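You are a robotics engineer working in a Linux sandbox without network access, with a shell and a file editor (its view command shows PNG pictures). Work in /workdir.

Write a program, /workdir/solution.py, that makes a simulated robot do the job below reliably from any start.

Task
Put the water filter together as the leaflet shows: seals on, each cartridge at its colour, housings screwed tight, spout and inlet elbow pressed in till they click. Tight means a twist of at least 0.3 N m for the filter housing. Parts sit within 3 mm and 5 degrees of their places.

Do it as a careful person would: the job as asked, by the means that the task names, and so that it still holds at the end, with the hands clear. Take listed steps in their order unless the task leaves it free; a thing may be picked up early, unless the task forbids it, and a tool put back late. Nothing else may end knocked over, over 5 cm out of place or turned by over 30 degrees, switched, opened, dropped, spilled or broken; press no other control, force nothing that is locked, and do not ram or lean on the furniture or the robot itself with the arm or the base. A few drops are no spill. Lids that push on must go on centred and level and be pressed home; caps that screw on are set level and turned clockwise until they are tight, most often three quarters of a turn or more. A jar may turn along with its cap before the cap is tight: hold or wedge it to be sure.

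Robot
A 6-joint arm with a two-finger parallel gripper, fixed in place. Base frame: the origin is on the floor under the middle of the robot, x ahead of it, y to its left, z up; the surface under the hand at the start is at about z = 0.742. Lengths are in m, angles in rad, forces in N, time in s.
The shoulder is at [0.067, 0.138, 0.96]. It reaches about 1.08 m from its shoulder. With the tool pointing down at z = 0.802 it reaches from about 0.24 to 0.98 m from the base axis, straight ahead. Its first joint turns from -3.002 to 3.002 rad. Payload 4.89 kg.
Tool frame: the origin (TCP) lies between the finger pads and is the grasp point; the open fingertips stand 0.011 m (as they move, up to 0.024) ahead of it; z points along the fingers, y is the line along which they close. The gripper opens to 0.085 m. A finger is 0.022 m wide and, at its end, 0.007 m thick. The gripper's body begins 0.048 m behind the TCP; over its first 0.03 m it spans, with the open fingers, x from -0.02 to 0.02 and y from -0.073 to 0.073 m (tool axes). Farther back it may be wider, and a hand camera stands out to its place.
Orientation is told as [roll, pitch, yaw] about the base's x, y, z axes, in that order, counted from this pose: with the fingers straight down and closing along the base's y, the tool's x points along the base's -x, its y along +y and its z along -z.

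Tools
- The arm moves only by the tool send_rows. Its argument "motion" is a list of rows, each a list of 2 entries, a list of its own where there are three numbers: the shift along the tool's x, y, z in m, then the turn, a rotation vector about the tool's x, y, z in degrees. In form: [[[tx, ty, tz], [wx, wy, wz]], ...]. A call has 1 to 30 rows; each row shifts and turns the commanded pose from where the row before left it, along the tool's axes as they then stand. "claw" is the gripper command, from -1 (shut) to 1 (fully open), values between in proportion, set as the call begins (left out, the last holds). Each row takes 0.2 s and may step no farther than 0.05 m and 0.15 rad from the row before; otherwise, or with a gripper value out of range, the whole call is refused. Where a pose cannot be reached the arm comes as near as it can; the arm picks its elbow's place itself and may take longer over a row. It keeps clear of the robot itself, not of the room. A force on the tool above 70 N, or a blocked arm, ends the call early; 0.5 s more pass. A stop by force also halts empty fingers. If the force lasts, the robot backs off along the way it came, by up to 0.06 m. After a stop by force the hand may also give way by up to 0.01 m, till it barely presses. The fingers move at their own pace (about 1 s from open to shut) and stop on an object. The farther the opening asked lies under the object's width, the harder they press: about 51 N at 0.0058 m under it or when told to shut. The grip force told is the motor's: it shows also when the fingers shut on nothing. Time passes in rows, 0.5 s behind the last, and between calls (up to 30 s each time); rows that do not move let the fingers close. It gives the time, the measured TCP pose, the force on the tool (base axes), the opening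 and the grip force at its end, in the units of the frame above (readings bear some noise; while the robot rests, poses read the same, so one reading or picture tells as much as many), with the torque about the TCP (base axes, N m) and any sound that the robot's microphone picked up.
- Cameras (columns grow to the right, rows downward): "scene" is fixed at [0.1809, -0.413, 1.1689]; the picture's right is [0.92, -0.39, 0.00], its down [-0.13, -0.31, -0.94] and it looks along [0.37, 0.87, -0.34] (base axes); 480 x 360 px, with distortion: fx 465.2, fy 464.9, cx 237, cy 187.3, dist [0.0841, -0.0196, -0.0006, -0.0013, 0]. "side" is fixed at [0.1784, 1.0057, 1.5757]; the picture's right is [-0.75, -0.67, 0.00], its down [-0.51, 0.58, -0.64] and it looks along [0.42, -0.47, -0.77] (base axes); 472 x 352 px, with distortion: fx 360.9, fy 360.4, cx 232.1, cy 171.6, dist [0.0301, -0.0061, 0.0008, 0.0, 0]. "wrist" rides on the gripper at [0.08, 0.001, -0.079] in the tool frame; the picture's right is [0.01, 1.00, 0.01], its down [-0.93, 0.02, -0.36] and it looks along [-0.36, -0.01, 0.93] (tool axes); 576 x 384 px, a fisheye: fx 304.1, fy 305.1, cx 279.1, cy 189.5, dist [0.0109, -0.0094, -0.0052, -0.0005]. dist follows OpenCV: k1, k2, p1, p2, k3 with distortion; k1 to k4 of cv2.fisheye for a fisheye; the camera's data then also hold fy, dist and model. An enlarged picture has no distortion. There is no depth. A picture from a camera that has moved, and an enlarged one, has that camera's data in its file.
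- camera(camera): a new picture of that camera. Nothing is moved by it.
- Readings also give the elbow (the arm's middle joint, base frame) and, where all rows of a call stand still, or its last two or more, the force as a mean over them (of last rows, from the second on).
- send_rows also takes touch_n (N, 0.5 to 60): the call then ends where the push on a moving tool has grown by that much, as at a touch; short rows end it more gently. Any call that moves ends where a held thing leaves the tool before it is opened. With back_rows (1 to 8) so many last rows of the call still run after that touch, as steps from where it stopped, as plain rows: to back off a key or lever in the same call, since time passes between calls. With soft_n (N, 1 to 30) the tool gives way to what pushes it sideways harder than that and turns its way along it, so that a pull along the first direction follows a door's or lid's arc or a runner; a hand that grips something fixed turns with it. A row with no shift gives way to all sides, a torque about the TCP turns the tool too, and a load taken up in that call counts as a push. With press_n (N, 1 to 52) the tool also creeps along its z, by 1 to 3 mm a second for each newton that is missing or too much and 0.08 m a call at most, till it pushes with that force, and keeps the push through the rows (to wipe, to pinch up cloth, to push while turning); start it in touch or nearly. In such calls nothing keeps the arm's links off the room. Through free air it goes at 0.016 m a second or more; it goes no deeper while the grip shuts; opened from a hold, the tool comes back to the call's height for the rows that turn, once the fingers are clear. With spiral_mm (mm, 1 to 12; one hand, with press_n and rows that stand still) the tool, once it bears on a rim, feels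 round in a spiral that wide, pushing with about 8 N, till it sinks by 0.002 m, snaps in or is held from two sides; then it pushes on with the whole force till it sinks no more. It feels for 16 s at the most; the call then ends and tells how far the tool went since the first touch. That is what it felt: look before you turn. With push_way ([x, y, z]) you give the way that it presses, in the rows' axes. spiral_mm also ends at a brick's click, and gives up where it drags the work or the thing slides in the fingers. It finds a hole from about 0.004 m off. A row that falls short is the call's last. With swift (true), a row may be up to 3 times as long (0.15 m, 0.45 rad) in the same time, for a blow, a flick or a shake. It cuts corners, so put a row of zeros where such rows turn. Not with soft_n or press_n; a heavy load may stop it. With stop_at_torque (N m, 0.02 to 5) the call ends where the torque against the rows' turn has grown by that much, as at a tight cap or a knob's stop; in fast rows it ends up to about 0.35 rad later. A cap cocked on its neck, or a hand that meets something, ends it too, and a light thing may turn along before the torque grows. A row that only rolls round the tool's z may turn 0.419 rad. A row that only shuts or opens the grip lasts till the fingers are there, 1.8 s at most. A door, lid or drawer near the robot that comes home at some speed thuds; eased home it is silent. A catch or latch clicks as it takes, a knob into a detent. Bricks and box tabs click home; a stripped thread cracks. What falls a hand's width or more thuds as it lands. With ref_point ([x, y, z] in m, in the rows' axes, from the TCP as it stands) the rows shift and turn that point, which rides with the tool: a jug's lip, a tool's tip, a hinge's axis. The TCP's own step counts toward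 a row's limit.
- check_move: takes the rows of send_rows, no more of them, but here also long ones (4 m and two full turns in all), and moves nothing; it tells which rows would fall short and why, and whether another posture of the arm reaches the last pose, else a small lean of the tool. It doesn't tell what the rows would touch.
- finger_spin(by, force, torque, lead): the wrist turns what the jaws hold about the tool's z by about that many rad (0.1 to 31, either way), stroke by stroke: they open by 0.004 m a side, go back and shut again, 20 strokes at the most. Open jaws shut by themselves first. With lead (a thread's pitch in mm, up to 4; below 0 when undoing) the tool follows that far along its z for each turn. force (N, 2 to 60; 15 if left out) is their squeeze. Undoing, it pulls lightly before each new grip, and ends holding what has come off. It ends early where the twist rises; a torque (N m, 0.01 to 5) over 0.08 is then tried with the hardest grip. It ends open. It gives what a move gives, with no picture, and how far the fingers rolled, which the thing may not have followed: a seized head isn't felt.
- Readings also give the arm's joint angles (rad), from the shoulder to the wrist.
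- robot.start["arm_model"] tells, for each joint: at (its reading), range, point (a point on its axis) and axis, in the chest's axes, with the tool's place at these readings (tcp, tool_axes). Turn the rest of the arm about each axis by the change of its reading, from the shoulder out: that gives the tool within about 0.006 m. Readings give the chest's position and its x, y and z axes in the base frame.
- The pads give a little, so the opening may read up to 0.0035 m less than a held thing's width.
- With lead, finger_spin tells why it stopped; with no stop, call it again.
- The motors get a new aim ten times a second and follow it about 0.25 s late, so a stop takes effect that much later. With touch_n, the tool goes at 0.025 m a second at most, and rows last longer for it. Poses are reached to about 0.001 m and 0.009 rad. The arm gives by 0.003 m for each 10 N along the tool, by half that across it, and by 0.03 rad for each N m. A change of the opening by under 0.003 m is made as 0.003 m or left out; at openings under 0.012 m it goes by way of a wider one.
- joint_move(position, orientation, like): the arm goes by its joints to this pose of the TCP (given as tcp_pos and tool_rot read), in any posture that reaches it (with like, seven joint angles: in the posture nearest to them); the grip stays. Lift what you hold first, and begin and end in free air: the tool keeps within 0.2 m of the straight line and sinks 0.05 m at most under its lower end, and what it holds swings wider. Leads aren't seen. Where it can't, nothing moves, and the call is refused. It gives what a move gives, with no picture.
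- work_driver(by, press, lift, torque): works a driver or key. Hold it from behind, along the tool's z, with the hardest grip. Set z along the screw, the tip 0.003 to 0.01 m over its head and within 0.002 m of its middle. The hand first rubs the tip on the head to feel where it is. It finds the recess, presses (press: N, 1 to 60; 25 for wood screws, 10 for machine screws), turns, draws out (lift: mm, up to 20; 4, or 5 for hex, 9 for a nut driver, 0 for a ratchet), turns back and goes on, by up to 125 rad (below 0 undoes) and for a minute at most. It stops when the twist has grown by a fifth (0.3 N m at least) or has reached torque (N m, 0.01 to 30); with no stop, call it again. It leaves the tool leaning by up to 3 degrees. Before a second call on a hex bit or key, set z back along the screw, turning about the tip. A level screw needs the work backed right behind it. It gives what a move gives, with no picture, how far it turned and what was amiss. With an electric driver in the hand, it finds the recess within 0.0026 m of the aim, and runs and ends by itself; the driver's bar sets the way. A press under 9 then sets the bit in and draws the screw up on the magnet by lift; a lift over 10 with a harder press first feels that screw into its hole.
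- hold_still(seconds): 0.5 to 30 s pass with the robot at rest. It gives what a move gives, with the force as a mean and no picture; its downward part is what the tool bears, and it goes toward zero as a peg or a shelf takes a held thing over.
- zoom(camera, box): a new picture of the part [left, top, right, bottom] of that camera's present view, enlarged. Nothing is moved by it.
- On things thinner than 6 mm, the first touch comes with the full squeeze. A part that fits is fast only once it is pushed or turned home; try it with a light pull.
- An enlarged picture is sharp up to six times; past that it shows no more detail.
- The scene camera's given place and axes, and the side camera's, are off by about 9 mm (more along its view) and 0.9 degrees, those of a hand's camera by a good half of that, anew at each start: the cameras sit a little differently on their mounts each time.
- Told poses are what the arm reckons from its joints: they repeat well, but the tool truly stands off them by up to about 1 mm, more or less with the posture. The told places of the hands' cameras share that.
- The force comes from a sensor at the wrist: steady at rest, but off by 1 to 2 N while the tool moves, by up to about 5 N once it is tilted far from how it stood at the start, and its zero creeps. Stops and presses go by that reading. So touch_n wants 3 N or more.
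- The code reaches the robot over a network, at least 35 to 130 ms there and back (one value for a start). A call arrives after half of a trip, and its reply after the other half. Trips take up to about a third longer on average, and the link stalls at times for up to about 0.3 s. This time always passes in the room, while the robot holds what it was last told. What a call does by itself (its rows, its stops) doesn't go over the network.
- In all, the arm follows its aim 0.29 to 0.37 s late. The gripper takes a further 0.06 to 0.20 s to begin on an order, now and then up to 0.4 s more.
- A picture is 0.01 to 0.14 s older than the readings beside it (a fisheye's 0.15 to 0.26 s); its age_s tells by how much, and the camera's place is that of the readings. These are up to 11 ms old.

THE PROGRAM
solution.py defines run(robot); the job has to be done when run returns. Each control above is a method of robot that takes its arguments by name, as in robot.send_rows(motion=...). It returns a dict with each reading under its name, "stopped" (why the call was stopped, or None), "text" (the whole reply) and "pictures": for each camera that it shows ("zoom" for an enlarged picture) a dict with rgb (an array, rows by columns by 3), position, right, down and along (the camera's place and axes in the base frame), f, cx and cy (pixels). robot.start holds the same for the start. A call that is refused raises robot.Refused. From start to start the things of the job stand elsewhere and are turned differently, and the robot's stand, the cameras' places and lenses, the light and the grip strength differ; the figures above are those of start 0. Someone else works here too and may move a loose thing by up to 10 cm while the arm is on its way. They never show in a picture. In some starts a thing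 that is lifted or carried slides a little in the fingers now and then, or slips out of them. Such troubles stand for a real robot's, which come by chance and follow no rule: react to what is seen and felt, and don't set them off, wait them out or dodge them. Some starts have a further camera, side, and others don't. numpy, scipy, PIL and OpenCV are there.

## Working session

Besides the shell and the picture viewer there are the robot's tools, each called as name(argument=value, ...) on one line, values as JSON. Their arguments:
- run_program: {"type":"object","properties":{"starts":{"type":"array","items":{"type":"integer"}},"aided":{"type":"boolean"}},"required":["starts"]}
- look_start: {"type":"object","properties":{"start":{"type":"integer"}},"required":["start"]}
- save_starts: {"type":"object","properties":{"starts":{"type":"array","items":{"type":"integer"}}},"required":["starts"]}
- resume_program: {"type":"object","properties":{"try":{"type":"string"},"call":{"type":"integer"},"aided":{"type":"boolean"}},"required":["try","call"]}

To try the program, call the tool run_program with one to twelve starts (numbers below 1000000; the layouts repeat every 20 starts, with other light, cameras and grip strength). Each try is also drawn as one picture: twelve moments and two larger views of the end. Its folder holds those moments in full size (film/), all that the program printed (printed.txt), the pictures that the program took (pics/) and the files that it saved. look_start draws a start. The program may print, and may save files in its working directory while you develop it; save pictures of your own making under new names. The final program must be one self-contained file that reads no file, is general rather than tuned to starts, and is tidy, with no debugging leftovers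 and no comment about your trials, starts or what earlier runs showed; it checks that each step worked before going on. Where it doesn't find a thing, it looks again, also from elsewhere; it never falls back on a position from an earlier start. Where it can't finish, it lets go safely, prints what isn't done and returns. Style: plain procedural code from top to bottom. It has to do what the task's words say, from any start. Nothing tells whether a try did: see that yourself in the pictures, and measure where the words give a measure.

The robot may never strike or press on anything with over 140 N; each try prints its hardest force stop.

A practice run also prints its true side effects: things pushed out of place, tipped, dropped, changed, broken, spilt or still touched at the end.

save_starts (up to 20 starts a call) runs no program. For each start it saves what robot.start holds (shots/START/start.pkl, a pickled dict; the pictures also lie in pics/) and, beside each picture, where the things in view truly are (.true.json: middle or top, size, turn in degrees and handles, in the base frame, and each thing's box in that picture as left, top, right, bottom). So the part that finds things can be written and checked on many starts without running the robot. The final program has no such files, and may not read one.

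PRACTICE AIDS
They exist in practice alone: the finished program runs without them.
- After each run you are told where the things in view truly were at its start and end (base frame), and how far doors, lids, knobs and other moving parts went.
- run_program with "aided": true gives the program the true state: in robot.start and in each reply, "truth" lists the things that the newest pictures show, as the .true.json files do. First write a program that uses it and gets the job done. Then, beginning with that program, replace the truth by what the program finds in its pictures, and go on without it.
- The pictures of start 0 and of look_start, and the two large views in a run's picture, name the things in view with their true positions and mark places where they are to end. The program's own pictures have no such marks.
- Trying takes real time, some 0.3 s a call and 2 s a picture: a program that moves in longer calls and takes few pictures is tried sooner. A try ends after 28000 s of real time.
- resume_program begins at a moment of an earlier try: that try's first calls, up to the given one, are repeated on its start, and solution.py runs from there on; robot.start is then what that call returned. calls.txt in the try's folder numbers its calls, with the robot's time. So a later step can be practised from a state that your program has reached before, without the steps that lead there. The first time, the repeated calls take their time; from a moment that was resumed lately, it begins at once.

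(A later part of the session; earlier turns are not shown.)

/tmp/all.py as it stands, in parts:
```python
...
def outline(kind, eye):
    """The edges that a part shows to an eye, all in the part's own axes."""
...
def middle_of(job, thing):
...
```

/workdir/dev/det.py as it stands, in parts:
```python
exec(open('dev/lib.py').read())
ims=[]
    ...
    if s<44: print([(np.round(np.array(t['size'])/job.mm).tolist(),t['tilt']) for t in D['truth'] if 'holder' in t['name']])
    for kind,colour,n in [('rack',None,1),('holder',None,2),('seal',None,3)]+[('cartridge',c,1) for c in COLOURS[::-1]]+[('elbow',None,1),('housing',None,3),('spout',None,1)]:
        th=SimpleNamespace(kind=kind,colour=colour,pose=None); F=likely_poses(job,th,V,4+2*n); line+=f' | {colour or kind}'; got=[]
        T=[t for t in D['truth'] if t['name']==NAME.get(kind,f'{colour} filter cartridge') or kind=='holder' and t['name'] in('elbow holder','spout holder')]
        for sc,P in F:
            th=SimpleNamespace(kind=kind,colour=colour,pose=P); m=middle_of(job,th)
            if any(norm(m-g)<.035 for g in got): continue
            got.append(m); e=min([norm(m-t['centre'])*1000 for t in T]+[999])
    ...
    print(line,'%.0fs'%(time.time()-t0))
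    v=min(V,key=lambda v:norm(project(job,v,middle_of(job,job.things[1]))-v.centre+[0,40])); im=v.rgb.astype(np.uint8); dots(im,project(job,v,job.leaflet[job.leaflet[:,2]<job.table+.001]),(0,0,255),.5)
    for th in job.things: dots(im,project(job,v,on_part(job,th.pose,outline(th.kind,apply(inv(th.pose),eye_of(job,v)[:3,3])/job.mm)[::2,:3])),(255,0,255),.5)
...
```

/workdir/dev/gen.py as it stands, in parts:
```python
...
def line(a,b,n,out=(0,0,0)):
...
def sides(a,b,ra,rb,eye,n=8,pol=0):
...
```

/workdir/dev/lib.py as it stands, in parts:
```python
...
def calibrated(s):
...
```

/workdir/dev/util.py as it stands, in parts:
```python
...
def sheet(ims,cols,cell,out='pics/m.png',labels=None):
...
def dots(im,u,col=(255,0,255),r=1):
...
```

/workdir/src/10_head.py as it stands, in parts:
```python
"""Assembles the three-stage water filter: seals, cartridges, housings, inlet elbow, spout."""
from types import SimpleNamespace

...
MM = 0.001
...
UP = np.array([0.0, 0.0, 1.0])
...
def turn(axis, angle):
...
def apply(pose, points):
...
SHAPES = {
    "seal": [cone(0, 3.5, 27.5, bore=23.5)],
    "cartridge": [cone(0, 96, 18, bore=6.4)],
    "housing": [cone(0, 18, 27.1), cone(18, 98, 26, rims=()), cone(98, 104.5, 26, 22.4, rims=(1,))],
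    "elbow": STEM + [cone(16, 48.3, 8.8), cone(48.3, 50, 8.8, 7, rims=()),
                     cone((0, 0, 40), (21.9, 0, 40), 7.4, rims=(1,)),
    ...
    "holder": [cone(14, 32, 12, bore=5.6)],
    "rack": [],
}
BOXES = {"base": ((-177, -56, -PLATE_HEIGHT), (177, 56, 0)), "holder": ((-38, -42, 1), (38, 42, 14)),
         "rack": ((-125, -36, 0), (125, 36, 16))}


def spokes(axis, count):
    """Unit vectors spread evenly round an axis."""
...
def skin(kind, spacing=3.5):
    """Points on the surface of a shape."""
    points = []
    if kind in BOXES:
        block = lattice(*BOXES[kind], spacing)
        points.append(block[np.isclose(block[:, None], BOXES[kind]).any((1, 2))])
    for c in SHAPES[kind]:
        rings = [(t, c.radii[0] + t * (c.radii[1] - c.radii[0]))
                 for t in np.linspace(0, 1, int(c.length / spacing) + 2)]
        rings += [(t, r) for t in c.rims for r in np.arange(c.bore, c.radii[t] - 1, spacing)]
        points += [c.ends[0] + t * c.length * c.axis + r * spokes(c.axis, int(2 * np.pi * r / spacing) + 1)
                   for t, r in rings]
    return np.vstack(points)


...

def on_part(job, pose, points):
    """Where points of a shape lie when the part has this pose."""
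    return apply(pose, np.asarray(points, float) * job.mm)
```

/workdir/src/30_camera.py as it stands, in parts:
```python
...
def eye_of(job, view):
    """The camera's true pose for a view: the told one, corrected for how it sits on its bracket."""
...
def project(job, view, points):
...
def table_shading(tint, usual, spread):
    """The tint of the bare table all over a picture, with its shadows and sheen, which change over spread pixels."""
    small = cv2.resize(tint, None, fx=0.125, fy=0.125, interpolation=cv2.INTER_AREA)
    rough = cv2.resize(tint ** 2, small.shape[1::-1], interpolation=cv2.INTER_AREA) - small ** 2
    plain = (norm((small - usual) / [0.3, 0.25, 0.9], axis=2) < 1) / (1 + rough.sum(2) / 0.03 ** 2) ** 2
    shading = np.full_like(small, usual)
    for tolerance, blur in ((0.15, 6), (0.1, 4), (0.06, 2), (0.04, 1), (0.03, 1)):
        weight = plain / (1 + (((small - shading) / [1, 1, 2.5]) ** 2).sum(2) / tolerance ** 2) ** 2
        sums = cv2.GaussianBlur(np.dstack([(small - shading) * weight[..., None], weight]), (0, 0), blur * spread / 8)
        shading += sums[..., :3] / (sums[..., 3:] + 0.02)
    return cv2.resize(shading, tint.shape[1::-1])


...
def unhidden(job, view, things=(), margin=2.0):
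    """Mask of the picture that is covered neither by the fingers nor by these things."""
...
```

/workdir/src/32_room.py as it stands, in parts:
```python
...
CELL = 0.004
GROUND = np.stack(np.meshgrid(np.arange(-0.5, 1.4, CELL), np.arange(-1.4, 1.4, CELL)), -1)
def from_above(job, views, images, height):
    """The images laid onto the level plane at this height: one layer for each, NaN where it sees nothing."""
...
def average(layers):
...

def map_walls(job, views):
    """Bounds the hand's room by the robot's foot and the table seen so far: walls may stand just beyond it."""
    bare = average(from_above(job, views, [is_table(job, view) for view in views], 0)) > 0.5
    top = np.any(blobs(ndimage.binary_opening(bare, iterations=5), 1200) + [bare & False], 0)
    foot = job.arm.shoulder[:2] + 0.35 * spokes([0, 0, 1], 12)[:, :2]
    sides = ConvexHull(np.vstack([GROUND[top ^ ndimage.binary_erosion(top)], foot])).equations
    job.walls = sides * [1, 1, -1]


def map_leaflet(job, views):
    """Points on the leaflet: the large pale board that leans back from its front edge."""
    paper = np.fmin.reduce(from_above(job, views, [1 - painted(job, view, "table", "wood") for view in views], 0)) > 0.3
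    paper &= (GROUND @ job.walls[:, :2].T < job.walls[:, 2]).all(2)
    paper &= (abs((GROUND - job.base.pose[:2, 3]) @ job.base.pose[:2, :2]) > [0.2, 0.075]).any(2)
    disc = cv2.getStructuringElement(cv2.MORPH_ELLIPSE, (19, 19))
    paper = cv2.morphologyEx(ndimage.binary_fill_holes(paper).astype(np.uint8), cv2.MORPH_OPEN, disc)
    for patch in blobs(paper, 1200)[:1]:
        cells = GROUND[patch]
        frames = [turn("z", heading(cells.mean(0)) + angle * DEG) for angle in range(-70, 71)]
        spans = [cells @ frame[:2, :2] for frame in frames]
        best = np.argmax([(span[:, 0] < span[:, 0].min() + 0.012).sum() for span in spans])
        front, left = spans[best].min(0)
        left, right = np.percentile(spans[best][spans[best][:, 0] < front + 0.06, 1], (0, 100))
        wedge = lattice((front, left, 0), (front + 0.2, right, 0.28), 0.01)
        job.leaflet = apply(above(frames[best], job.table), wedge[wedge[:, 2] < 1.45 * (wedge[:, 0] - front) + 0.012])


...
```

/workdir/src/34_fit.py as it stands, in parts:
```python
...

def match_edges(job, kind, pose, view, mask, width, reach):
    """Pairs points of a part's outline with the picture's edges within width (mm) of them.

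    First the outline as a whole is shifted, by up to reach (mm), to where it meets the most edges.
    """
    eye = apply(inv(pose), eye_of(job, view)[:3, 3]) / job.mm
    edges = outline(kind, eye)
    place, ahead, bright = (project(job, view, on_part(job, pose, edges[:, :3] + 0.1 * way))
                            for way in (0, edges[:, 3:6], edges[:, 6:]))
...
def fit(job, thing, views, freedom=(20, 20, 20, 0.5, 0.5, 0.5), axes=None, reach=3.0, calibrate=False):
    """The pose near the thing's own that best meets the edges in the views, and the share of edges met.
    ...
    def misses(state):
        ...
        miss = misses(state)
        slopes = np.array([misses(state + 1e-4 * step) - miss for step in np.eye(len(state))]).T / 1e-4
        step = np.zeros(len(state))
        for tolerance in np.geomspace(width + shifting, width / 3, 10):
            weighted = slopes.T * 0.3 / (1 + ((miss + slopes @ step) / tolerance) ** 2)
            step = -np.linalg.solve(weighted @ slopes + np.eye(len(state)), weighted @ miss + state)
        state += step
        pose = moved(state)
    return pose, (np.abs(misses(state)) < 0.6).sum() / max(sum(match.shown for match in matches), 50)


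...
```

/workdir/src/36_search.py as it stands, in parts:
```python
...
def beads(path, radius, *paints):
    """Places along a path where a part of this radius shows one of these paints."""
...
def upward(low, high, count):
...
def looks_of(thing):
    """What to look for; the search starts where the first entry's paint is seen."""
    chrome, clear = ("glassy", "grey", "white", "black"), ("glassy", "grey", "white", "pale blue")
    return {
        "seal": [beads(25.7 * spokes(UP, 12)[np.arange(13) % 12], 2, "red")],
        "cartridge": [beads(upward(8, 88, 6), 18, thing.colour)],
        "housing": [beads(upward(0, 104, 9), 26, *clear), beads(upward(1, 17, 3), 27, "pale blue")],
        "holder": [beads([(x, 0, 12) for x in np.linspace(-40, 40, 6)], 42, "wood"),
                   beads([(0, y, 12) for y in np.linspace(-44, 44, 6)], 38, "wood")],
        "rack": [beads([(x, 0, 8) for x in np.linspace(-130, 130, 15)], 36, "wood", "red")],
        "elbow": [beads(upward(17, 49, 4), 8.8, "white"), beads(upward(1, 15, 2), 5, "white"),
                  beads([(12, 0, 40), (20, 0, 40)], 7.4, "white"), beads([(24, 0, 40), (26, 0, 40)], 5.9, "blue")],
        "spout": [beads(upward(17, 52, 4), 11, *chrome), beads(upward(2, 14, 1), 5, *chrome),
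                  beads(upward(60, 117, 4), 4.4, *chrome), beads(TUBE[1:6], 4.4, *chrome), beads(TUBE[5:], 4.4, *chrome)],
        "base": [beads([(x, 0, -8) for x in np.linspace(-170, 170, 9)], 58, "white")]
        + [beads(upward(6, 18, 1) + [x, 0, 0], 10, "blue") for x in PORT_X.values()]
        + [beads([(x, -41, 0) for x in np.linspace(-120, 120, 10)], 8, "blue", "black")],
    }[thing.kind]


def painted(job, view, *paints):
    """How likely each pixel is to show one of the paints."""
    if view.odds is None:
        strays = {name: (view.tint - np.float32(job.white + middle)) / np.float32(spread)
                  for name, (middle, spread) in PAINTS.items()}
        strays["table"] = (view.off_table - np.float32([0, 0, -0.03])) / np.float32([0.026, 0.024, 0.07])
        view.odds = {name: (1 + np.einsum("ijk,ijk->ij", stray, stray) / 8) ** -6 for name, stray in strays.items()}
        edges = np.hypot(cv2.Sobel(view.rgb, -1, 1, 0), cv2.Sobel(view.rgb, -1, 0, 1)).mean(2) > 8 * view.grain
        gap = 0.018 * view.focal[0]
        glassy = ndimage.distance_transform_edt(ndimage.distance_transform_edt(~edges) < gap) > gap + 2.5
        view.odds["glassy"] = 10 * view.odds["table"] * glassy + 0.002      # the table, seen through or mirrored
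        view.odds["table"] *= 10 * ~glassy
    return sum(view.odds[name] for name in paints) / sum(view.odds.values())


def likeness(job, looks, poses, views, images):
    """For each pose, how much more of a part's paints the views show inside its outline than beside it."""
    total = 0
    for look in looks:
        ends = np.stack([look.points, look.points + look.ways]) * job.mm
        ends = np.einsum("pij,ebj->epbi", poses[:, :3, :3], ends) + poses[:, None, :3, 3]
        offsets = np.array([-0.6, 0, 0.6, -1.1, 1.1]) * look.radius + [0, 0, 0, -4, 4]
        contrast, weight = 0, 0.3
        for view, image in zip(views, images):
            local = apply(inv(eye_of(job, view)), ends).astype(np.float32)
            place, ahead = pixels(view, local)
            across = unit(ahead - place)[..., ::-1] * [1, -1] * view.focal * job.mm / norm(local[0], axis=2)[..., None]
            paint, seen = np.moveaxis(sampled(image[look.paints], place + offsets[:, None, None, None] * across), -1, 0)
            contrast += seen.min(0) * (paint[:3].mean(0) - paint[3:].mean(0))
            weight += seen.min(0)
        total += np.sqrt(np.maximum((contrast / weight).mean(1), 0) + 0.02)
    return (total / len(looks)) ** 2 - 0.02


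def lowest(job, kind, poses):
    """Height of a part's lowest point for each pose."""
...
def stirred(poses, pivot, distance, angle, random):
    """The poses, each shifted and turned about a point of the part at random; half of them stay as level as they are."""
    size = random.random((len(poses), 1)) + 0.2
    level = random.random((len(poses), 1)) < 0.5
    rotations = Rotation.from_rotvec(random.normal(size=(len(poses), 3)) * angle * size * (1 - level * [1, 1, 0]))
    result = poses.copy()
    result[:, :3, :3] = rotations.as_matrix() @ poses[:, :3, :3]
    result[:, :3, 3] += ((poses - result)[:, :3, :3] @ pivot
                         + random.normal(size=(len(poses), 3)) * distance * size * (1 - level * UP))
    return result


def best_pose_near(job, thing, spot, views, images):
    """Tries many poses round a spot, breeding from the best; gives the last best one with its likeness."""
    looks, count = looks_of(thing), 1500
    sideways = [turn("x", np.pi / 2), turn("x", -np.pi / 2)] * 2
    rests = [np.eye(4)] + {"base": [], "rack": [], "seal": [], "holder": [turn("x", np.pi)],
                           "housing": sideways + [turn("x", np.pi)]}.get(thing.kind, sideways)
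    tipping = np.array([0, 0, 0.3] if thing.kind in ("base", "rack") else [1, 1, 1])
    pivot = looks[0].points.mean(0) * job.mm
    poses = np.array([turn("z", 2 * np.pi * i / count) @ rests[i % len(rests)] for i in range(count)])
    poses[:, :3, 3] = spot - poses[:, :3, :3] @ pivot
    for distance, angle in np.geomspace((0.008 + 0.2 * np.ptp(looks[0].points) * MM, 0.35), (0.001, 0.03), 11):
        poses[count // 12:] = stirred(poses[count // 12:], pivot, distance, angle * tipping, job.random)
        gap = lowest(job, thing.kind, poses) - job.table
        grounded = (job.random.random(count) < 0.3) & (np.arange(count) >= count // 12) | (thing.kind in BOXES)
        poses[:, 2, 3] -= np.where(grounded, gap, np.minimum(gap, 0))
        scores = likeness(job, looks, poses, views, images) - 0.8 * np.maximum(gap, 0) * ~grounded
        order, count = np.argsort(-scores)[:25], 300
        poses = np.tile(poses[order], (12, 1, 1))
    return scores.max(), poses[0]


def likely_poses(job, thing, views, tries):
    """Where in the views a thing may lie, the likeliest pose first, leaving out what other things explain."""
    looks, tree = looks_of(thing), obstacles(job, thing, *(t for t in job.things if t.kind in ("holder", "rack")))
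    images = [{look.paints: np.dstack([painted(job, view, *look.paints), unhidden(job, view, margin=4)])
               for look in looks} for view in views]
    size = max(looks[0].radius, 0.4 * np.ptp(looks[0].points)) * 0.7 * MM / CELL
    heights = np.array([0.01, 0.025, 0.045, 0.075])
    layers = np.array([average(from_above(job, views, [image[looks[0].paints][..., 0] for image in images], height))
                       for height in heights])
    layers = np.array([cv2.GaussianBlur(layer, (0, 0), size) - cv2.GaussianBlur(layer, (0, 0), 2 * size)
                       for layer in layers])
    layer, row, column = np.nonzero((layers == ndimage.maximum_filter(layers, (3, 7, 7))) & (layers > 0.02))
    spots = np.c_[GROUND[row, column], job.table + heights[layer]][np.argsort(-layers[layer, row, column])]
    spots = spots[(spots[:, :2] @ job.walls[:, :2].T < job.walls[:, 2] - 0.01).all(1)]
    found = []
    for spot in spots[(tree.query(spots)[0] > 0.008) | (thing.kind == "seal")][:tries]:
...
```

View /workdir/pics/m.png

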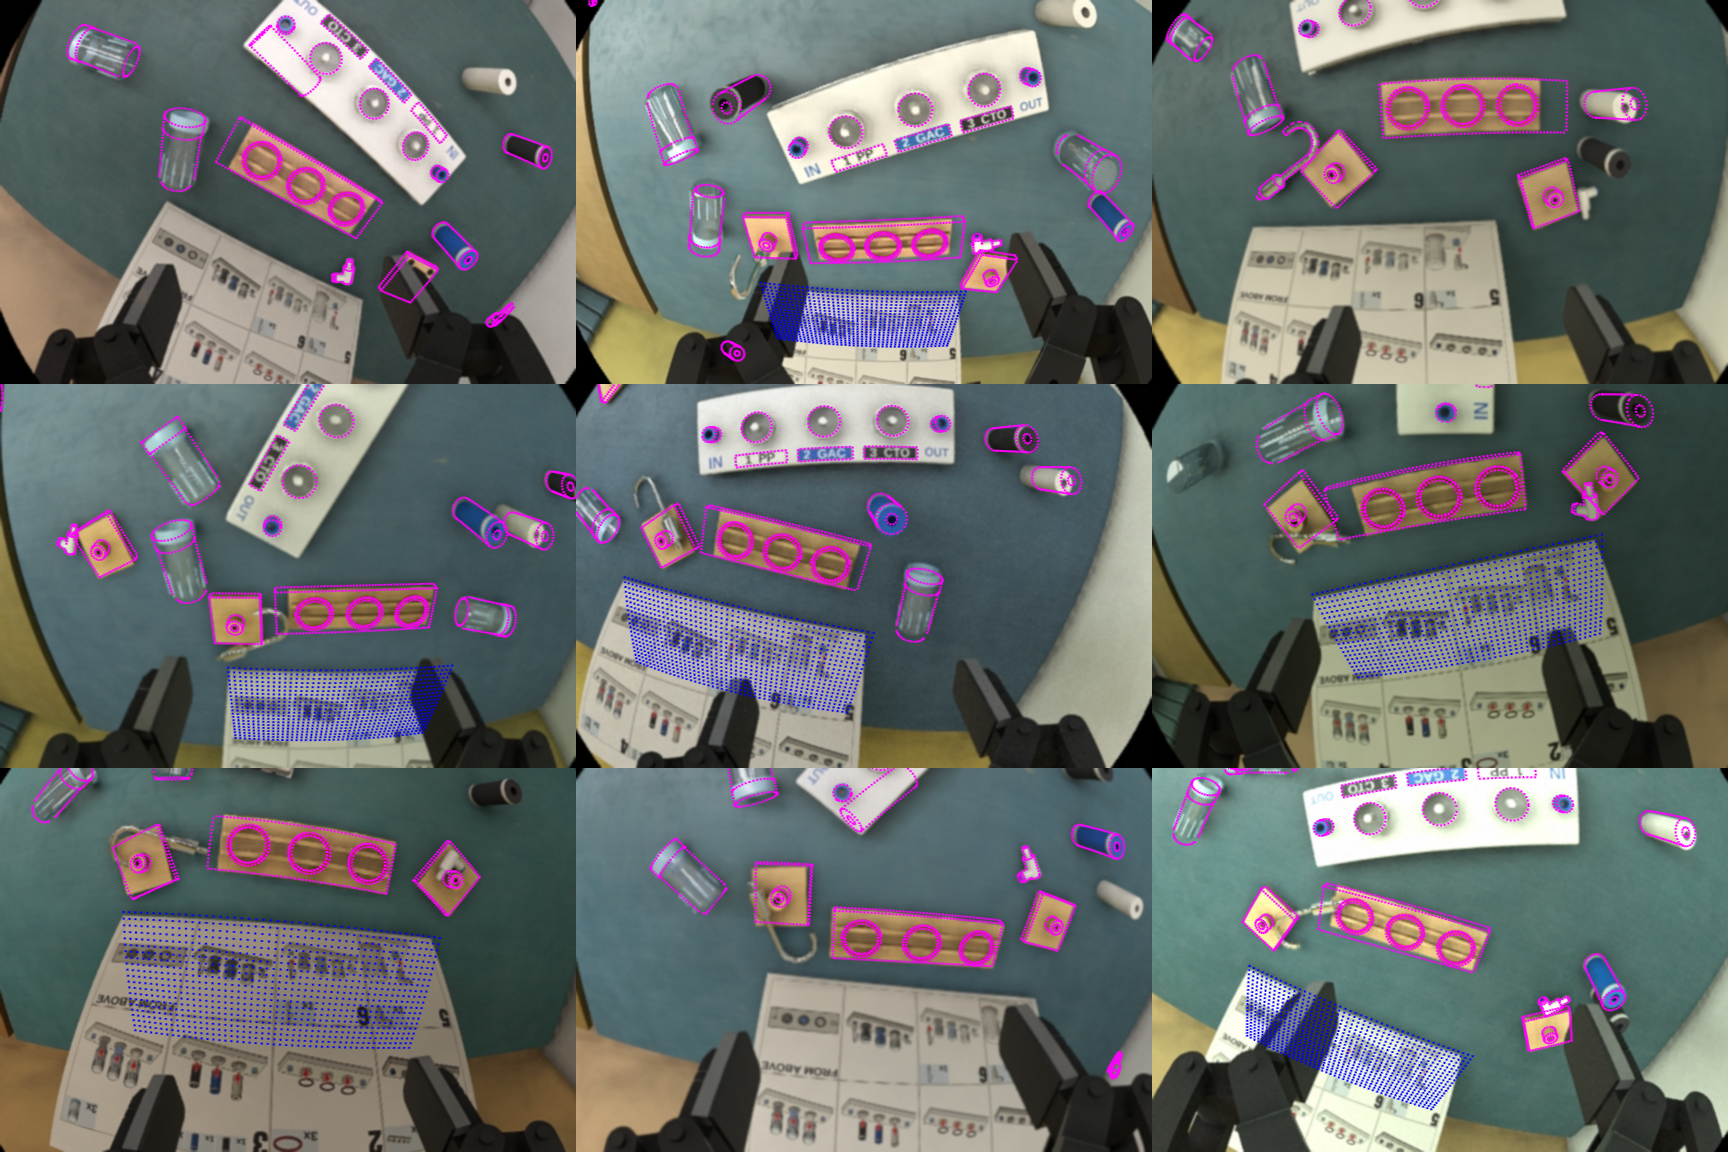

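```bash
cd /workdir && python - <<'E'
s=open('src/36_search.py').read()
s=s.replace('''        "rack": [beads([(x, 0, 8) for x in np.linspace(-130, 130, 15)], 36, "wood", "red")],\n''','').replace('"rack": [], ','').replace('if thing.kind in ("base", "rack") else','if thing.kind == "base" else')
s=s.replace('paint[3:].mean(0))','0.6 * paint[3:].max(0) - 0.4 * paint[3:].mean(0))').replace('contrast, weight = 0, 0.3','contrast, weight = 0, 0.5')
s=s.replace('''[beads(upward(8, 88, 6), 18, thing.colour)],''','''[beads(upward(8, 88, 6), 18, thing.colour), beads(upward(0, 96, 9), 18, thing.colour, "grey")],''')
s=s.replace('''beads(upward(1, 15, 2), 5, "white"),''','''beads(upward(1, 15, 2), 5, "white", "grey"),''').replace('7.4, "white")','7.4, "white", "grey")')
a=s.index('def likely_poses')
s=s[:a]+'''def candidates(job, thing, views, tries, centre=None, reach=np.inf):
    """Where in the views a thing may lie, the likeliest first, leaving out what other things explain."""
    looks = looks_of(thing)
    images = [{look.paints: np.dstack([painted(job, view, *look.paints), mask]) for look in looks}
              for view in views for mask in [unhidden(job, view, margin=4)]]
    size = max(looks[0].radius, 0.25 * np.ptp(looks[0].points)) * 0.7 * MM / CELL
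    heights = np.array([0.01, 0.025, 0.045, 0.075])
    layers = np.array([average(from_above(job, views, [image[looks[0].paints][..., 0] for image in images], height))
                       for height in heights]) ** 2
    layers = np.array([cv2.GaussianBlur(layer, (0, 0), size) - 1.4 * cv2.GaussianBlur(layer, (0, 0), 2.5 * size)
                       for layer in layers])
    layer, row, column = np.nonzero((layers == ndimage.maximum_filter(layers, (3, 7, 7))) & (layers > 0.01))
    spots = np.c_[GROUND[row, column], job.table + heights[layer]][np.argsort(-layers[layer, row, column])]
    spots = spots[within(job.table_edges, spots, 0.02) & (centre is None or norm(spots - centre, axis=1) < reach)]
    found = []
    for spot in spots[~taken(job, thing, spots, 6)][:tries]:
        near = np.argsort([norm(project(job, view, spot) - view.centre + [0, 40]) for view in views])[:5]
        best = [views[i] for i in near]
        guess = copy(thing)
        score, guess.pose = best_pose_near(job, thing, spot, best, [images[i] for i in near])
        guess.pose, guess.support = fit(job, guess, best, reach=6)
        guess.score = score * guess.support
        found.append(guess)
    return sorted(found, key=lambda guess: -guess.score)


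def taken(job, thing, points, margin=0.0):
    """Which points lie in the leaflet, or in or within margin (mm) of another thing than this."""
    result = cKDTree(job.leaflet).query(points)[0] < 0.009
    for other in job.things:
        if other is not thing and other.pose is not None:
            margin_here = margin * (other.kind not in ("holder", "seal") and thing.kind != "seal")
            result |= inside(other.kind, apply(inv(other.pose), points) / job.mm, margin_here, solid=thing.kind == other.kind or other.kind != "seal")
    return result


def has_room(job, thing, guess):
    core = np.vstack([look.points for look in looks_of(guess)])
    return taken(job, thing, on_part(job, guess.pose, core * (0.5 if thing.kind == "seal" else 1)), 2).mean() < 0.2


'''
open('src/36_search.py','w').write(s)
s=open('src/10_head.py').read()
s=s.replace('    "rack": [],\n','').replace(''',
         "rack": ((-125, -36, 0), (125, 36, 16))}''','}').replace('from types','from copy import copy\nfrom types')
s=s.replace('''def on_part(''','''def inside(kind, points, margin=0.0, solid=False):
    """Which points lie in a shape that is grown by the margin; solid fills its bores."""
    result = np.zeros(points.shape[:-1], bool)
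    if kind in BOXES:
        result |= ((points + margin > BOXES[kind][0]) & (points - margin < BOXES[kind][1])).all(-1)
    for c in SHAPES[kind]:
        along = (points - c.ends[0]) @ c.axis
        off = np.sqrt(np.abs(((points - c.ends[0]) ** 2).sum(-1) - along ** 2))
        result |= ((abs(along - c.length / 2) < c.length / 2 + margin) & (solid | (off > c.bore - margin))
                   & (off < c.radii[0] + (c.radii[1] - c.radii[0]) * along / c.length + margin))
    return result


def on_part(''')
open('src/10_head.py','w').write(s)
s=open('src/34_fit.py').read()
a=s.index('    for c in SHAPES[kind]:\n        along'); b=s.index('def match_edges')
s=s[:a]+'    return edges[~inside(kind, rays, -0.08).any(1)]\n\n\n'+s[b:]
open('src/34_fit.py','w').write(s)
s=open('src/30_camera.py').read()
s=s.replace('''    plain = (norm((small - usual) / [0.3, 0.25, 0.9], axis=2) < 1) / (1 + rough.sum(2) / 0.03 ** 2) ** 2
''','''    possible = (norm((small - usual) / [0.3, 0.25, 0.9], axis=2) < 1) & ((small - usual) @ [1, 0, 0.3] < 0.21)
    plain = possible / (1 + rough.sum(2) / 0.03 ** 2) ** 2
''')
open('src/30_camera.py','w').write(s)
s=open('src/32_room.py').read()
s=s.replace('''    sides = ConvexHull(np.vstack([GROUND[top ^ ndimage.binary_erosion(top)], foot])).equations
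    job.walls = sides * [1, 1, -1]
''','''    job.walls = ConvexHull(np.vstack([GROUND[top], foot])).equations * [1, 1, -1]
    job.table_edges = ConvexHull(GROUND[top]).equations * [1, 1, -1] if top.any() else job.walls
''')
s=s.replace('''def map_walls''','''def within(sides, points, margin=0.0):
    return (points[..., :2] @ sides[:, :2].T < sides[:, 2] - margin).all(-1)


def map_walls''').replace('(GROUND @ job.walls[:, :2].T < job.walls[:, 2]).all(2)','within(job.table_edges, GROUND)')
s=s.replace('''np.fmin.reduce(from_above(job, views, [1 - painted(job, view, "table", "wood") for view in views], 0)) > 0.3''','''average(from_above(job, views, [painted(job, view, "white", "grey", "black") for view in views], 0)) > 0.6''')
open('src/32_room.py','w').write(s)
s=open('dev/det.py').read()
s=s.replace("[('rack',None,1),","[").replace("F=likely_poses(job,th,V,4+2*n)","F=candidates(job,th,V,4+2*n)").replace("for sc,P in F:","for th in F:").replace("th=SimpleNamespace(kind=kind,colour=colour,pose=P); m=","sc=th.score; m=").replace("any(norm(m-g)<.035 for g in got)","not has_room(job,th,th)")
s='\n'.join(l for l in s.split('\n') if 'if s<44' not in l)
open('dev/det.py','w').write(s)
E
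python dev/det.py 40 41 42 43 44 45 46 47 48
```

```text
40 | holder .34/1 .27/3 (.15) | seal .28/2 .28/3 .26/3 (.25) | black .38/1 (.10) | blue .39/1 (.08) | white .49/1 (.06) | elbow .17/3 (.01) | housing .31/6 .30/3 .27/2 (.04) | spout .16/248 (.14) 18s
41 | holder .42/1 .39/1 (.11) | seal .41/2 .38/2 .38/2 (.34) | black .33/2 (.08) | blue .38/2 (.03) | white .18/5 (.12) | elbow .26/2 (.02) | housing .33/1 .29/2 .16/5 (.05) | spout .06/678 (.04) 16s
42 | holder .36/4 .36/4 (.06) | seal .34/3 .34/4 .34/4 (.22) | black .17/4 (.06) | blue .37/3 | white .40/4 (.06) | elbow .11/4 (.03) | housing .26/3 .26/6 .25/2 (.02) | spout .10/3 (.09) 17s
43 | holder .43/2 .39/2 (.14) | seal .38/3 .34/3 .34/3 (.33) | black .30/2 (.12) | blue .31/3 | white .45/2 (.11) | elbow .19/3 (.05) | housing .32/2 .22/2 .11/65 (.04) | spout .15/613 (.13) 17s
44 | holder .31/2 .18/2 (.16) | seal .29/1 .27/2 .26/2 (.24) | black .24/2 (.12) | blue .35/1 | white .30/12 (.17) | elbow .21/3 (.03) | housing .30/3 .22/5 .19/17 (.01) | spout .11/590 (.11) 17s
45 | holder .32/2 .19/8 (.09) | seal .36/3 .34/3 .33/3 (.06) | black .30/2 (.04) | blue .41/2 (.04) | white .53/2 (.10) | elbow .14/2 | housing .32/2 .32/2 .09/8 (.02) | spout .07/411 (.05) 18s
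46 | holder .43/1 .35/1 (.13) | seal .39/2 .37/2 .36/2 (.35) | black .35/1 (.04) | blue .33/1 (.07) | white .46/1 (.08) | elbow .24/1 | housing .32/1 .29/1 .14/3 (.03) | spout .11/1 (.06) 18s
47 | holder .39/3 .29/2 (.17) | seal .29/3 .28/3 .28/2 (.26) | black .27/1 (.21) | blue .34/3 (.02) | white .41/3 (.07) | elbow .25/2 (.07) | housing .28/2 .23/2 .23/8 (.03) | spout .13/648 (.12) 17s
48 | holder .37/2 .34/2 (.28) | seal .36/3 .32/3 .32/3 (.23) | black .23/3 (.16) | blue .33/2 (.10) | white .51/2 (.06) | elbow .23/2 (.09) | housing .16/14 .14/19 .08/91 (.04) | spout .04/484 (.04) 18s
```

```bash
cd /workdir && python - <<'E'
s=open('dev/det.py').read()
a=s.index('    v=min(V,key')
s=s[:a]+'''    T=[t for t in D['truth'] if t['name']=='filter spout'][0]; F=F[:3]+[min(F,key=lambda g:norm(middle_of(job,g)-T['centre']))]
    for th in F:
        m=middle_of(job,th); v=min(V,key=lambda v:norm(project(job,v,m)-v.centre+[0,40])); im=cv2.resize(v.rgb.astype(np.uint8),None,fx=2,fy=2)
        dots(im,2*project(job,v,on_part(job,th.pose,outline(th.kind,apply(inv(th.pose),eye_of(job,v)[:3,3])/job.mm)[::2,:3])),(255,0,255),.5)
        im=cv2.getRectSubPix(im,(330,330),tuple(2*project(job,v,m))); cv2.putText(im,'%d %.2f %.2f e%.0f'%(s,th.score/(th.support+1e-9),th.support,1000*norm(m-T['centre'])),(3,20),0,.7,(255,255,0),2); ims.append(im)
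sheet(ims,8,200)
'''
open('dev/det.py','w').write(s)
E
python dev/det.py 40 41 43 44 45 48 >/dev/null
```

```text
(no output)
```

View /workdir/pics/m.png

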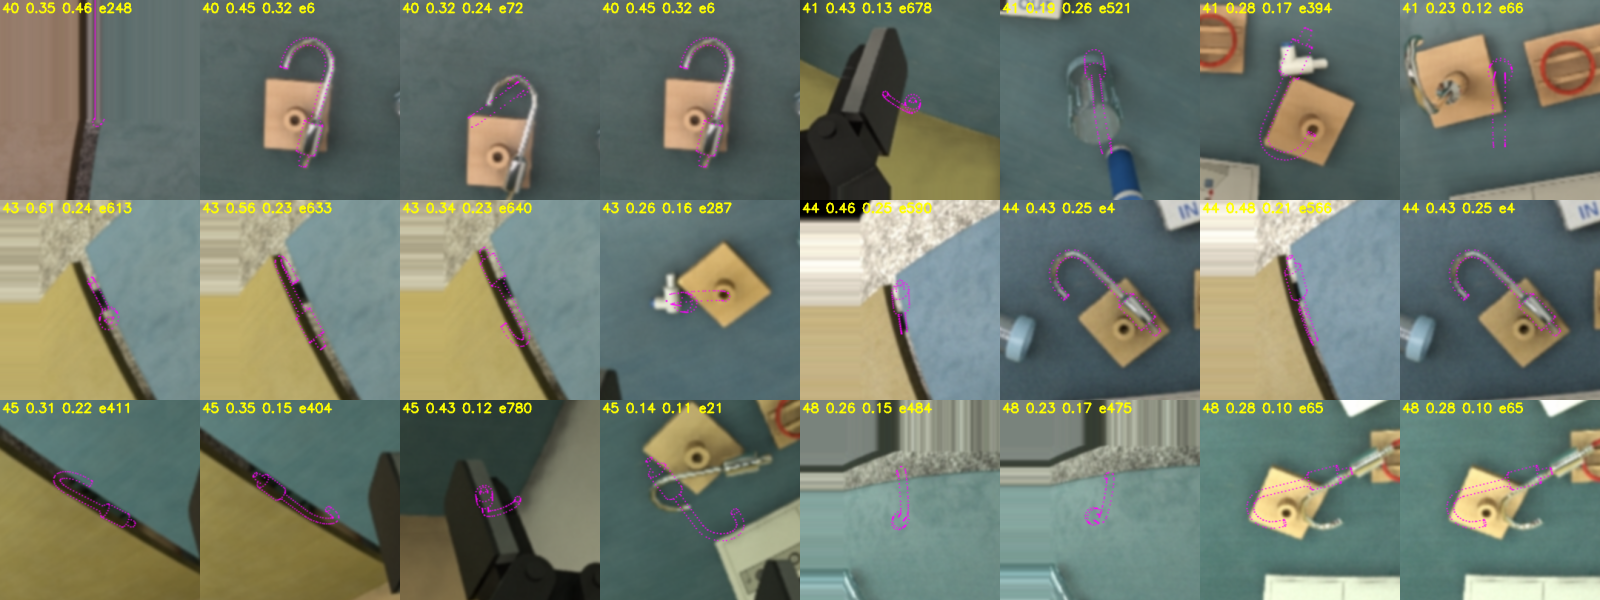

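```bash
cd /workdir && python - <<'E'
s=open('src/36_search.py').read()
s=s.replace('''        view.odds["table"] *= 10 * ~glassy
    return sum(view.odds[name] for name in paints) / sum(view.odds.values())
''','''        view.odds["table"] *= 10 * ~glassy
        total = sum(view.odds.values())
        wood, table = (ndimage.maximum_filter(view.odds[name] > 0.7 * total, 7) for name in ("wood", "table"))
        view.odds = {name: odds / total * (name in ("wood", "table", "red", "blue") or ~(wood & table))
                     for name, odds in view.odds.items()}                   # where the two meet they blend to grey
    return sum(view.odds[name] for name in paints)
''')
s=s.replace('25.7 * spokes(UP, 12)[np.arange(13) % 12]','26.2 * spokes(UP, 12)[np.arange(13) % 12] + 2 * UP')
s=s.replace('''    images = [{look.paints: np.dstack([painted(job, view, *look.paints), mask]) for look in looks}
              for view in views for mask in [unhidden(job, view, margin=4)]]
''','''    images = []
    for view in views:
        known = [other for other in job.things if other is not thing and other.pose is not None
                 and other.kind not in (*BOXES, "seal")]
        shown = unhidden(job, view, known, margin=4) * over_table(job, view)
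        images.append({look.paints: np.dstack([painted(job, view, *look.paints), shown]) for look in looks})
''')
s=s.replace('''[image[looks[0].paints][..., 0] for image in images]''','''[image[looks[0].paints].prod(2) for image in images]''')
s=s.replace('''    result[:, :3, :3] = rotations.as_matrix() @ poses[:, :3, :3]
''','''    rolls = Rotation.from_rotvec(random.uniform(-np.pi, np.pi, size.shape) * (random.random(size.shape) < 0.15) * UP)
    result[:, :3, :3] = rotations.as_matrix() @ poses[:, :3, :3] @ rolls.as_matrix()
''')
open('src/36_search.py','w').write(s)
s=open('src/32_room.py').read()
s=s.replace('''def map_walls''','''def over_table(job, view):
    """Mask of the picture that has the table top behind it, and neither the leaflet nor the room."""
    cells = GROUND[::2, ::2][within(job.table_edges, GROUND[::2, ::2], 0.008)]
    cells = np.c_[cells, np.full(len(cells), job.table)]
    cells = cells[cKDTree(job.leaflet).query(cells, distance_upper_bound=0.009)[0] > 0.009]
    square = np.array([[-1, -1, 0], [1, -1, 0], [1, 1, 0], [-1, 1, 0]]) * CELL
    mask = np.zeros(view.rgb.shape[:2], np.uint8)
    for tile in project(job, view, cells[:, None] + square).astype(np.int32):
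        cv2.fillConvexPoly(mask, tile, 1)
    return mask


def map_walls''')
open('src/32_room.py','w').write(s)
s=open('dev/det.py').read()
s=s.replace("V,4+2*n)","V,4+2*n+6*(kind=='spout'))")
open('dev/det.py','w').write(s)
E
python dev/det.py 40 41 42 43 44 45 46 47 48 | sed 's/| black.*| elbow/| elbow/'
```

```text
40 | holder .35/1 .27/3 (.11) | seal .28/3 .26/3 .17/6 (.02) | elbow .05/17 (.02) | housing .32/7 .29/3 .27/2 (.04) | spout .15/6 (.07) 23s
41 | holder .41/1 .40/1 (.12) | seal .41/2 .39/2 .35/2 | elbow .26/2 (.01) | housing .36/2 .29/2 .10/9 (.01) | spout .05/36 (.03) 21s
42 | holder .36/4 .36/4 (.10) | seal .35/4 .29/2 .28/4 (.26) | elbow .19/4 (.03) | housing .26/3 .25/2 .22/7 (.04) | spout .10/3 (.04) 22s
43 | holder .42/2 .39/2 (.12) | seal .38/3 .35/3 .23/6 (.01) | elbow .15/4 | housing .30/3 .22/3 .21/1 (.03) | spout .12/3 (.06) 21s
44 | holder .32/2 .25/10 (.10) | seal .28/1 .27/2 .27/1 (.02) | elbow .01/515 (.00) | housing .30/3 .22/5 .19/17 (.01) | spout .11/4 (.04) 21s
45 | holder .38/2 .32/2 (.13) | seal .36/3 .34/3 .33/3 (.03) | elbow .18/1 | housing .32/2 .27/2 .20/48 (.08) | spout .10/1 (.03) 22s
46 | holder .42/1 .35/1 (.13) | seal .38/2 .36/2 .35/2 (.29) | elbow .25/1 | housing .31/1 .30/1 .15/5 (.02) | spout .09/2 (.08) 22s
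47 | holder .39/3 .29/2 (.19) | seal .29/3 .28/2 .28/3 (.05) | elbow .24/2 (.02) | housing .28/2 .23/3 .17/17 (.05) | spout .12/2 (.03) 21s
48 | holder .37/2 .34/2 (.20) | seal .37/3 .33/3 .24/2 (.03) | elbow .26/2 (.09) | housing .17/14 .14/43 .07/61 (.06) | spout .09/269 (.07) 23s
```

View /workdir/pics/m.png

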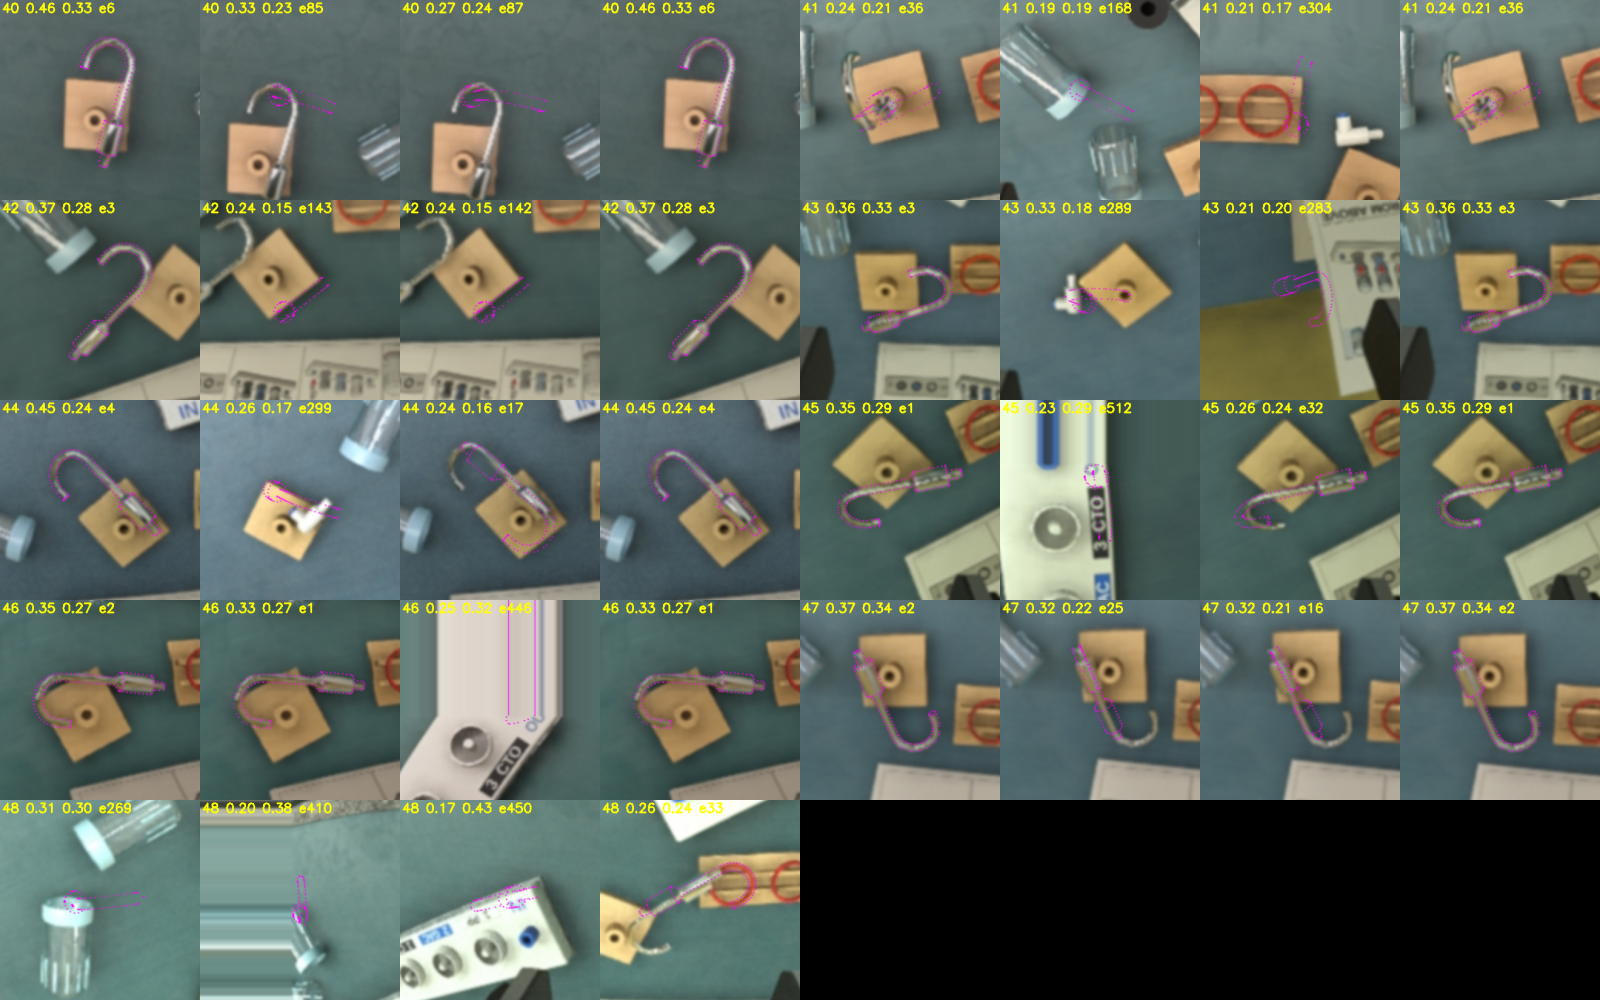

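```bash
cd /workdir && python - <<'E'
s=open('src/36_search.py').read()
a=s.index('def best_pose_near'); b=s.index('def candidates')
s=s[:a]+'''def best_poses_near(job, thing, spot, views, images):
    """Lets many poses round a spot climb towards more likeness, dropping the worse ones as it goes."""
    looks = looks_of(thing)
    sideways = [turn("x", np.pi / 2), turn("x", -np.pi / 2)] * 2
    rests = [np.eye(4)] + {"base": [], "seal": [], "holder": [turn("x", np.pi)],
                           "housing": sideways + [turn("x", np.pi)]}.get(thing.kind, sideways)
    tipping = np.array([0, 0, 0.4] if thing.kind in BOXES else [1, 1, 1])
    pivot, size = looks[0].points.mean(0) * job.mm, 0.004 + 0.08 * np.ptp(looks[0].points) * MM
    poses = np.array([turn("z", 2 * np.pi * i / 300) @ rests[i % len(rests)] for i in range(300)])
    poses[:, :3, 3] = spot - poses[:, :3, :3] @ pivot
    scores = np.full(len(poses), -1.0)
    for keep, distance, angle in np.geomspace((100, size, 0.25), (2, 0.0015, 0.04), 13):
        young = stirred(np.repeat(poses, max(300 // len(poses), 5), 0), pivot, distance, angle * tipping, job.random)
        gap = lowest(job, thing.kind, young) - job.table
        drop = np.where((job.random.random(len(gap)) < 0.25) | (thing.kind in BOXES), gap, np.minimum(gap, 0))
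        young[:, 2, 3] -= drop
        fitness = likeness(job, looks, young, views, images) - 0.8 * (gap - drop)
        fitness -= 0.2 * abs(young[:, 2, 2]) * norm(young[:, 2, :2], axis=1)        # things seldom rest aslant
        best = fitness.reshape(len(poses), -1).argmax(1) + np.arange(0, len(young), len(young) // len(poses))
        poses = np.where((fitness[best] > scores)[:, None, None], young[best], poses)
        scores = np.maximum(fitness[best], scores)
        order = np.argsort(-scores)[:round(keep)]
        poses, scores = poses[order], scores[order]
    return zip(scores, poses)


'''+s[b:]
a=s.index('        guess = copy(thing)'); b=s.index('def taken')
s=s[:a]+'''        found += [(score, pose, best) for score, pose in best_poses_near(job, thing, spot, best, [images[i] for i in near])]
    guesses = []
    for score, pose, best in sorted(found, key=lambda entry: -entry[0])[:tries]:
        guess = copy(thing)
        guess.pose = pose
        guess.pose, guess.support = fit(job, guess, best)
        guess.score = score * guess.support
        guesses.append(guess)
    return sorted(guesses, key=lambda guess: -guess.score)


'''+s[b:]
s=s.replace('''    for view in views:
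        known = [other for other in job.things if other is not thing and other.pose is not None
                 and other.kind not in (*BOXES, "seal")]
''','''    known = [other for other in job.things
             if other is not thing and other.pose is not None and other.kind not in (*BOXES, "seal")]
    for view in views:
''')
s=s.replace('''            margin_here = margin * (other.kind not in ("holder", "seal") and thing.kind != "seal")
            result |= inside(other.kind, apply(inv(other.pose), points) / job.mm, margin_here, solid=thing.kind == other.kind or other.kind != "seal")
''','''            twin = other.kind == thing.kind
            if twin or "seal" not in (other.kind, thing.kind):
                growth = -2 if other.kind == "holder" and not twin else margin
                result |= inside(other.kind, apply(inv(other.pose), points) / job.mm, growth, solid=True)
''').replace('core * (0.5 if thing.kind == "seal" else 1)), 2)','core), 3)')
open('src/36_search.py','w').write(s)
s=open('src/34_fit.py').read()
s=s.replace('''    return pose, (np.abs(misses(state)) < 0.6).sum() /''','''    near = np.concatenate([np.full(len(match.points), max(0.6, 1 / match.per_mm)) for match in matches])
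    return pose, (np.abs(misses(state)) < near).sum() /''')
open('src/34_fit.py','w').write(s)
E
cat > dev/close.py <<'E'
exec(open('dev/lib.py').read())
ims=[]
for s in map(int,sys.argv[2:]):
    job,D,V=calibrated(s); t0=time.time(); map_walls(job,V); map_leaflet(job,V); line=f'{s}'; res=[]
    for t,W in sorted(D['close'],key=lambda c:c[0]['name'][::-1]):
        if len(W)<2: continue
        W=[D['mk'](w) for w in W]; kind=t['name'].split()[-1]; th=SimpleNamespace(kind=kind,colour=t['name'].split()[0],pose=None)
        F=candidates(job,th,W,3+2*(kind=='spout'),np.array(t['centre']),.09)
        if not F: line+=' | NONE '+kind; continue
        g=F[0]; o=[f for f in F if norm(middle_of(job,f)-middle_of(job,g))>.01]; res.append((t,g))
        line+=' | %s %.2f %.2f e%.0f'%(kind[:2],g.score/g.support,g.support,1000*norm(middle_of(job,g)-t['centre']))+(' (%.2f)'%max(f.support for f in o) if o else '')
        if kind in sys.argv[1]:
            for v in W[:2]:
                im=v.rgb.astype(np.uint8); dots(im,project(job,v,on_part(job,g.pose,outline(g.kind,apply(inv(g.pose),eye_of(job,v)[:3,3])/job.mm)[:,:3])),(255,0,255),1); ims.append(im[70:-70,70:-70])
    print(line.replace(' 0.',' .').replace('(0.','(.'),'%.0fs'%(time.time()-t0)); pickle.dump(res,open(f'/tmp/close{s}.pkl','wb'))
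if ims: sheet(ims,6,300)
E
export OMP_NUM_THREADS=1; (python dev/det.py 40 41 42 43 44 45 46 47 48 | sed 's/| black.*| elbow/| elbow/' > /tmp/det.txt) & python dev/close.py spout 40 41 42 43 44 45 46 47 48; cp pics/m.png pics/m2.png; wait; cat /tmp/det.txt
```

```text
40 | ca .41 .46 e27 (.16) | ca .71 .97 e1 | ca .57 .99 e1 | ho .68 .90 e1 | ho .66 .29 e20 | ho .69 .85 e2 | se .69 1.00 e1 (.50) | sp .48 .53 e4 (.19) | el .39 .60 e13 (.23) 10s
41 | ca .36 .95 e1 (.19) | ca .70 .96 e1 | ca .63 .97 e1 | ho .72 .49 e9 (.29) | ho .67 .59 e7 | ho .35 .51 e16 | se .60 1.00 e0 (.34) | sp .26 .28 e27 (.17) | el .59 .93 e0 (.41) 9s
42 | ca .62 .44 e25 | ca .71 .93 e2 (.07) | ca .66 .95 e3 | ho .73 .39 e8 | ho .73 .40 e7 | ho .73 .34 e12 | se .46 .74 e4 (.78) | sp .48 .49 e2 (.24) | el .66 .90 e2 (.21) 10s
43 | ca .49 .94 e1 (.45) | ca .66 .94 e2 | ca .68 .97 e1 (.13) | ho .63 .50 e96 (.42) | ho .70 .79 e1 | ho .68 .75 e1 | se .23 .88 e82 (.50) | sp .30 .45 e2 (.27) | el .59 .94 e1 (.22) 10s
44 | ca .60 .46 e23 | ca .73 .95 e1 | ca .65 .93 e1 | ho .71 .52 e3 | ho .66 .31 e8 | ho .68 .82 e1 | se .24 .75 e84 | sp .42 .51 e3 (.33) | el .66 .90 e1 (.18) 9s
45 | ca .47 .92 e1 (.42) | ca .70 .95 e2 | ca .70 .97 e1 | ho .33 .46 e21 (.15) | ho .37 .48 e4 (.16) | ho .55 .24 e53 (.21) | se .14 .81 e79 (.28) | sp .29 .43 e11 (.36) | el .55 .93 e0 (.24) 10s
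46 | ca .51 1.00 e1 (.44) | ca .75 .50 e6 | ca .70 .48 e6 | ho .68 .65 e1 | ho .72 .86 e1 | ho .66 .38 e6 | se .69 .99 e0 (.47) | sp .41 .49 e2 (.27) | el .53 .92 e1 9s
47 | ca .61 .43 e30 | ca .69 1.00 e1 (.42) | ca .68 .46 e6 | ho .61 .28 e41 (.18) | ho .51 .27 e16 (.14) | ho .74 .39 e7 (.20) | se .71 .99 e1 | sp .46 .52 e2 (.21) | el .67 .89 e1 (.27) 10s
48 | ca .48 .96 e2 (.46) | ca .58 .91 e2 (.21) | ca .45 .94 e2 (.23) | ho .65 .78 e2 | ho .62 .24 e21 | ho .75 .52 e2 | se .63 .96 e2 (.57) | sp .36 .51 e4 (.34) | el .56 .93 e2 10s
40 | holder .47/3 .41/1 (.17) | seal .45/3 .44/3 .43/2 | elbow .18/14 | housing .49/0 .48/3 .45/1 | spout .25/6 (.08) 23s
41 | holder .60/1 .53/1 (.14) | seal .58/2 .57/2 .53/2 | elbow .37/2 (.02) | housing .46/1 .26/12 .24/8 | spout .10/32 (.06) 22s
42 | holder .56/4 .55/4 (.09) | seal .60/4 .56/4 .47/4 (.05) | elbow .33/4 (.05) | housing .49/4 .47/4 .42/3 | spout .21/3 (.04) 23s
43 | holder .63/2 .56/19 (.20) | seal .58/3 .54/3 .54/3 | elbow .27/2 | housing .37/3 .30/15 .13/60 | spout .22/3 (.05) 22s
44 | holder .48/2 .33/2 (.11) | seal .52/1 .50/1 .47/2 | elbow .32/3 (.01) | housing .50/2 .41/5 .32/17 | spout .23/4 (.06) 22s
45 | holder .55/2 .48/2 (.10) | seal .60/3 .58/3 .51/3 | elbow .32/1 | housing .49/2 .45/2 .12/14 | spout .19/1 (.08) 23s
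46 | holder .59/1 .48/1 (.26) | seal .59/3 .59/2 .56/2 | elbow .40/1 (.10) | housing .49/2 .49/1 .43/1 (.04) | spout .17/1 (.07) 23s
47 | holder .62/3 .51/2 (.18) | seal .50/3 .49/2 .47/3 | elbow .40/2 | housing .42/2 .40/1 .16/42 | spout .17/4 (.06) 22s
48 | holder .54/2 .50/2 (.21) | seal .60/3 .53/3 .43/2 | elbow .41/2 (.13) | housing .28/14 .21/41 .19/70 (.08) | spout .10/27 (.07) 24s
```

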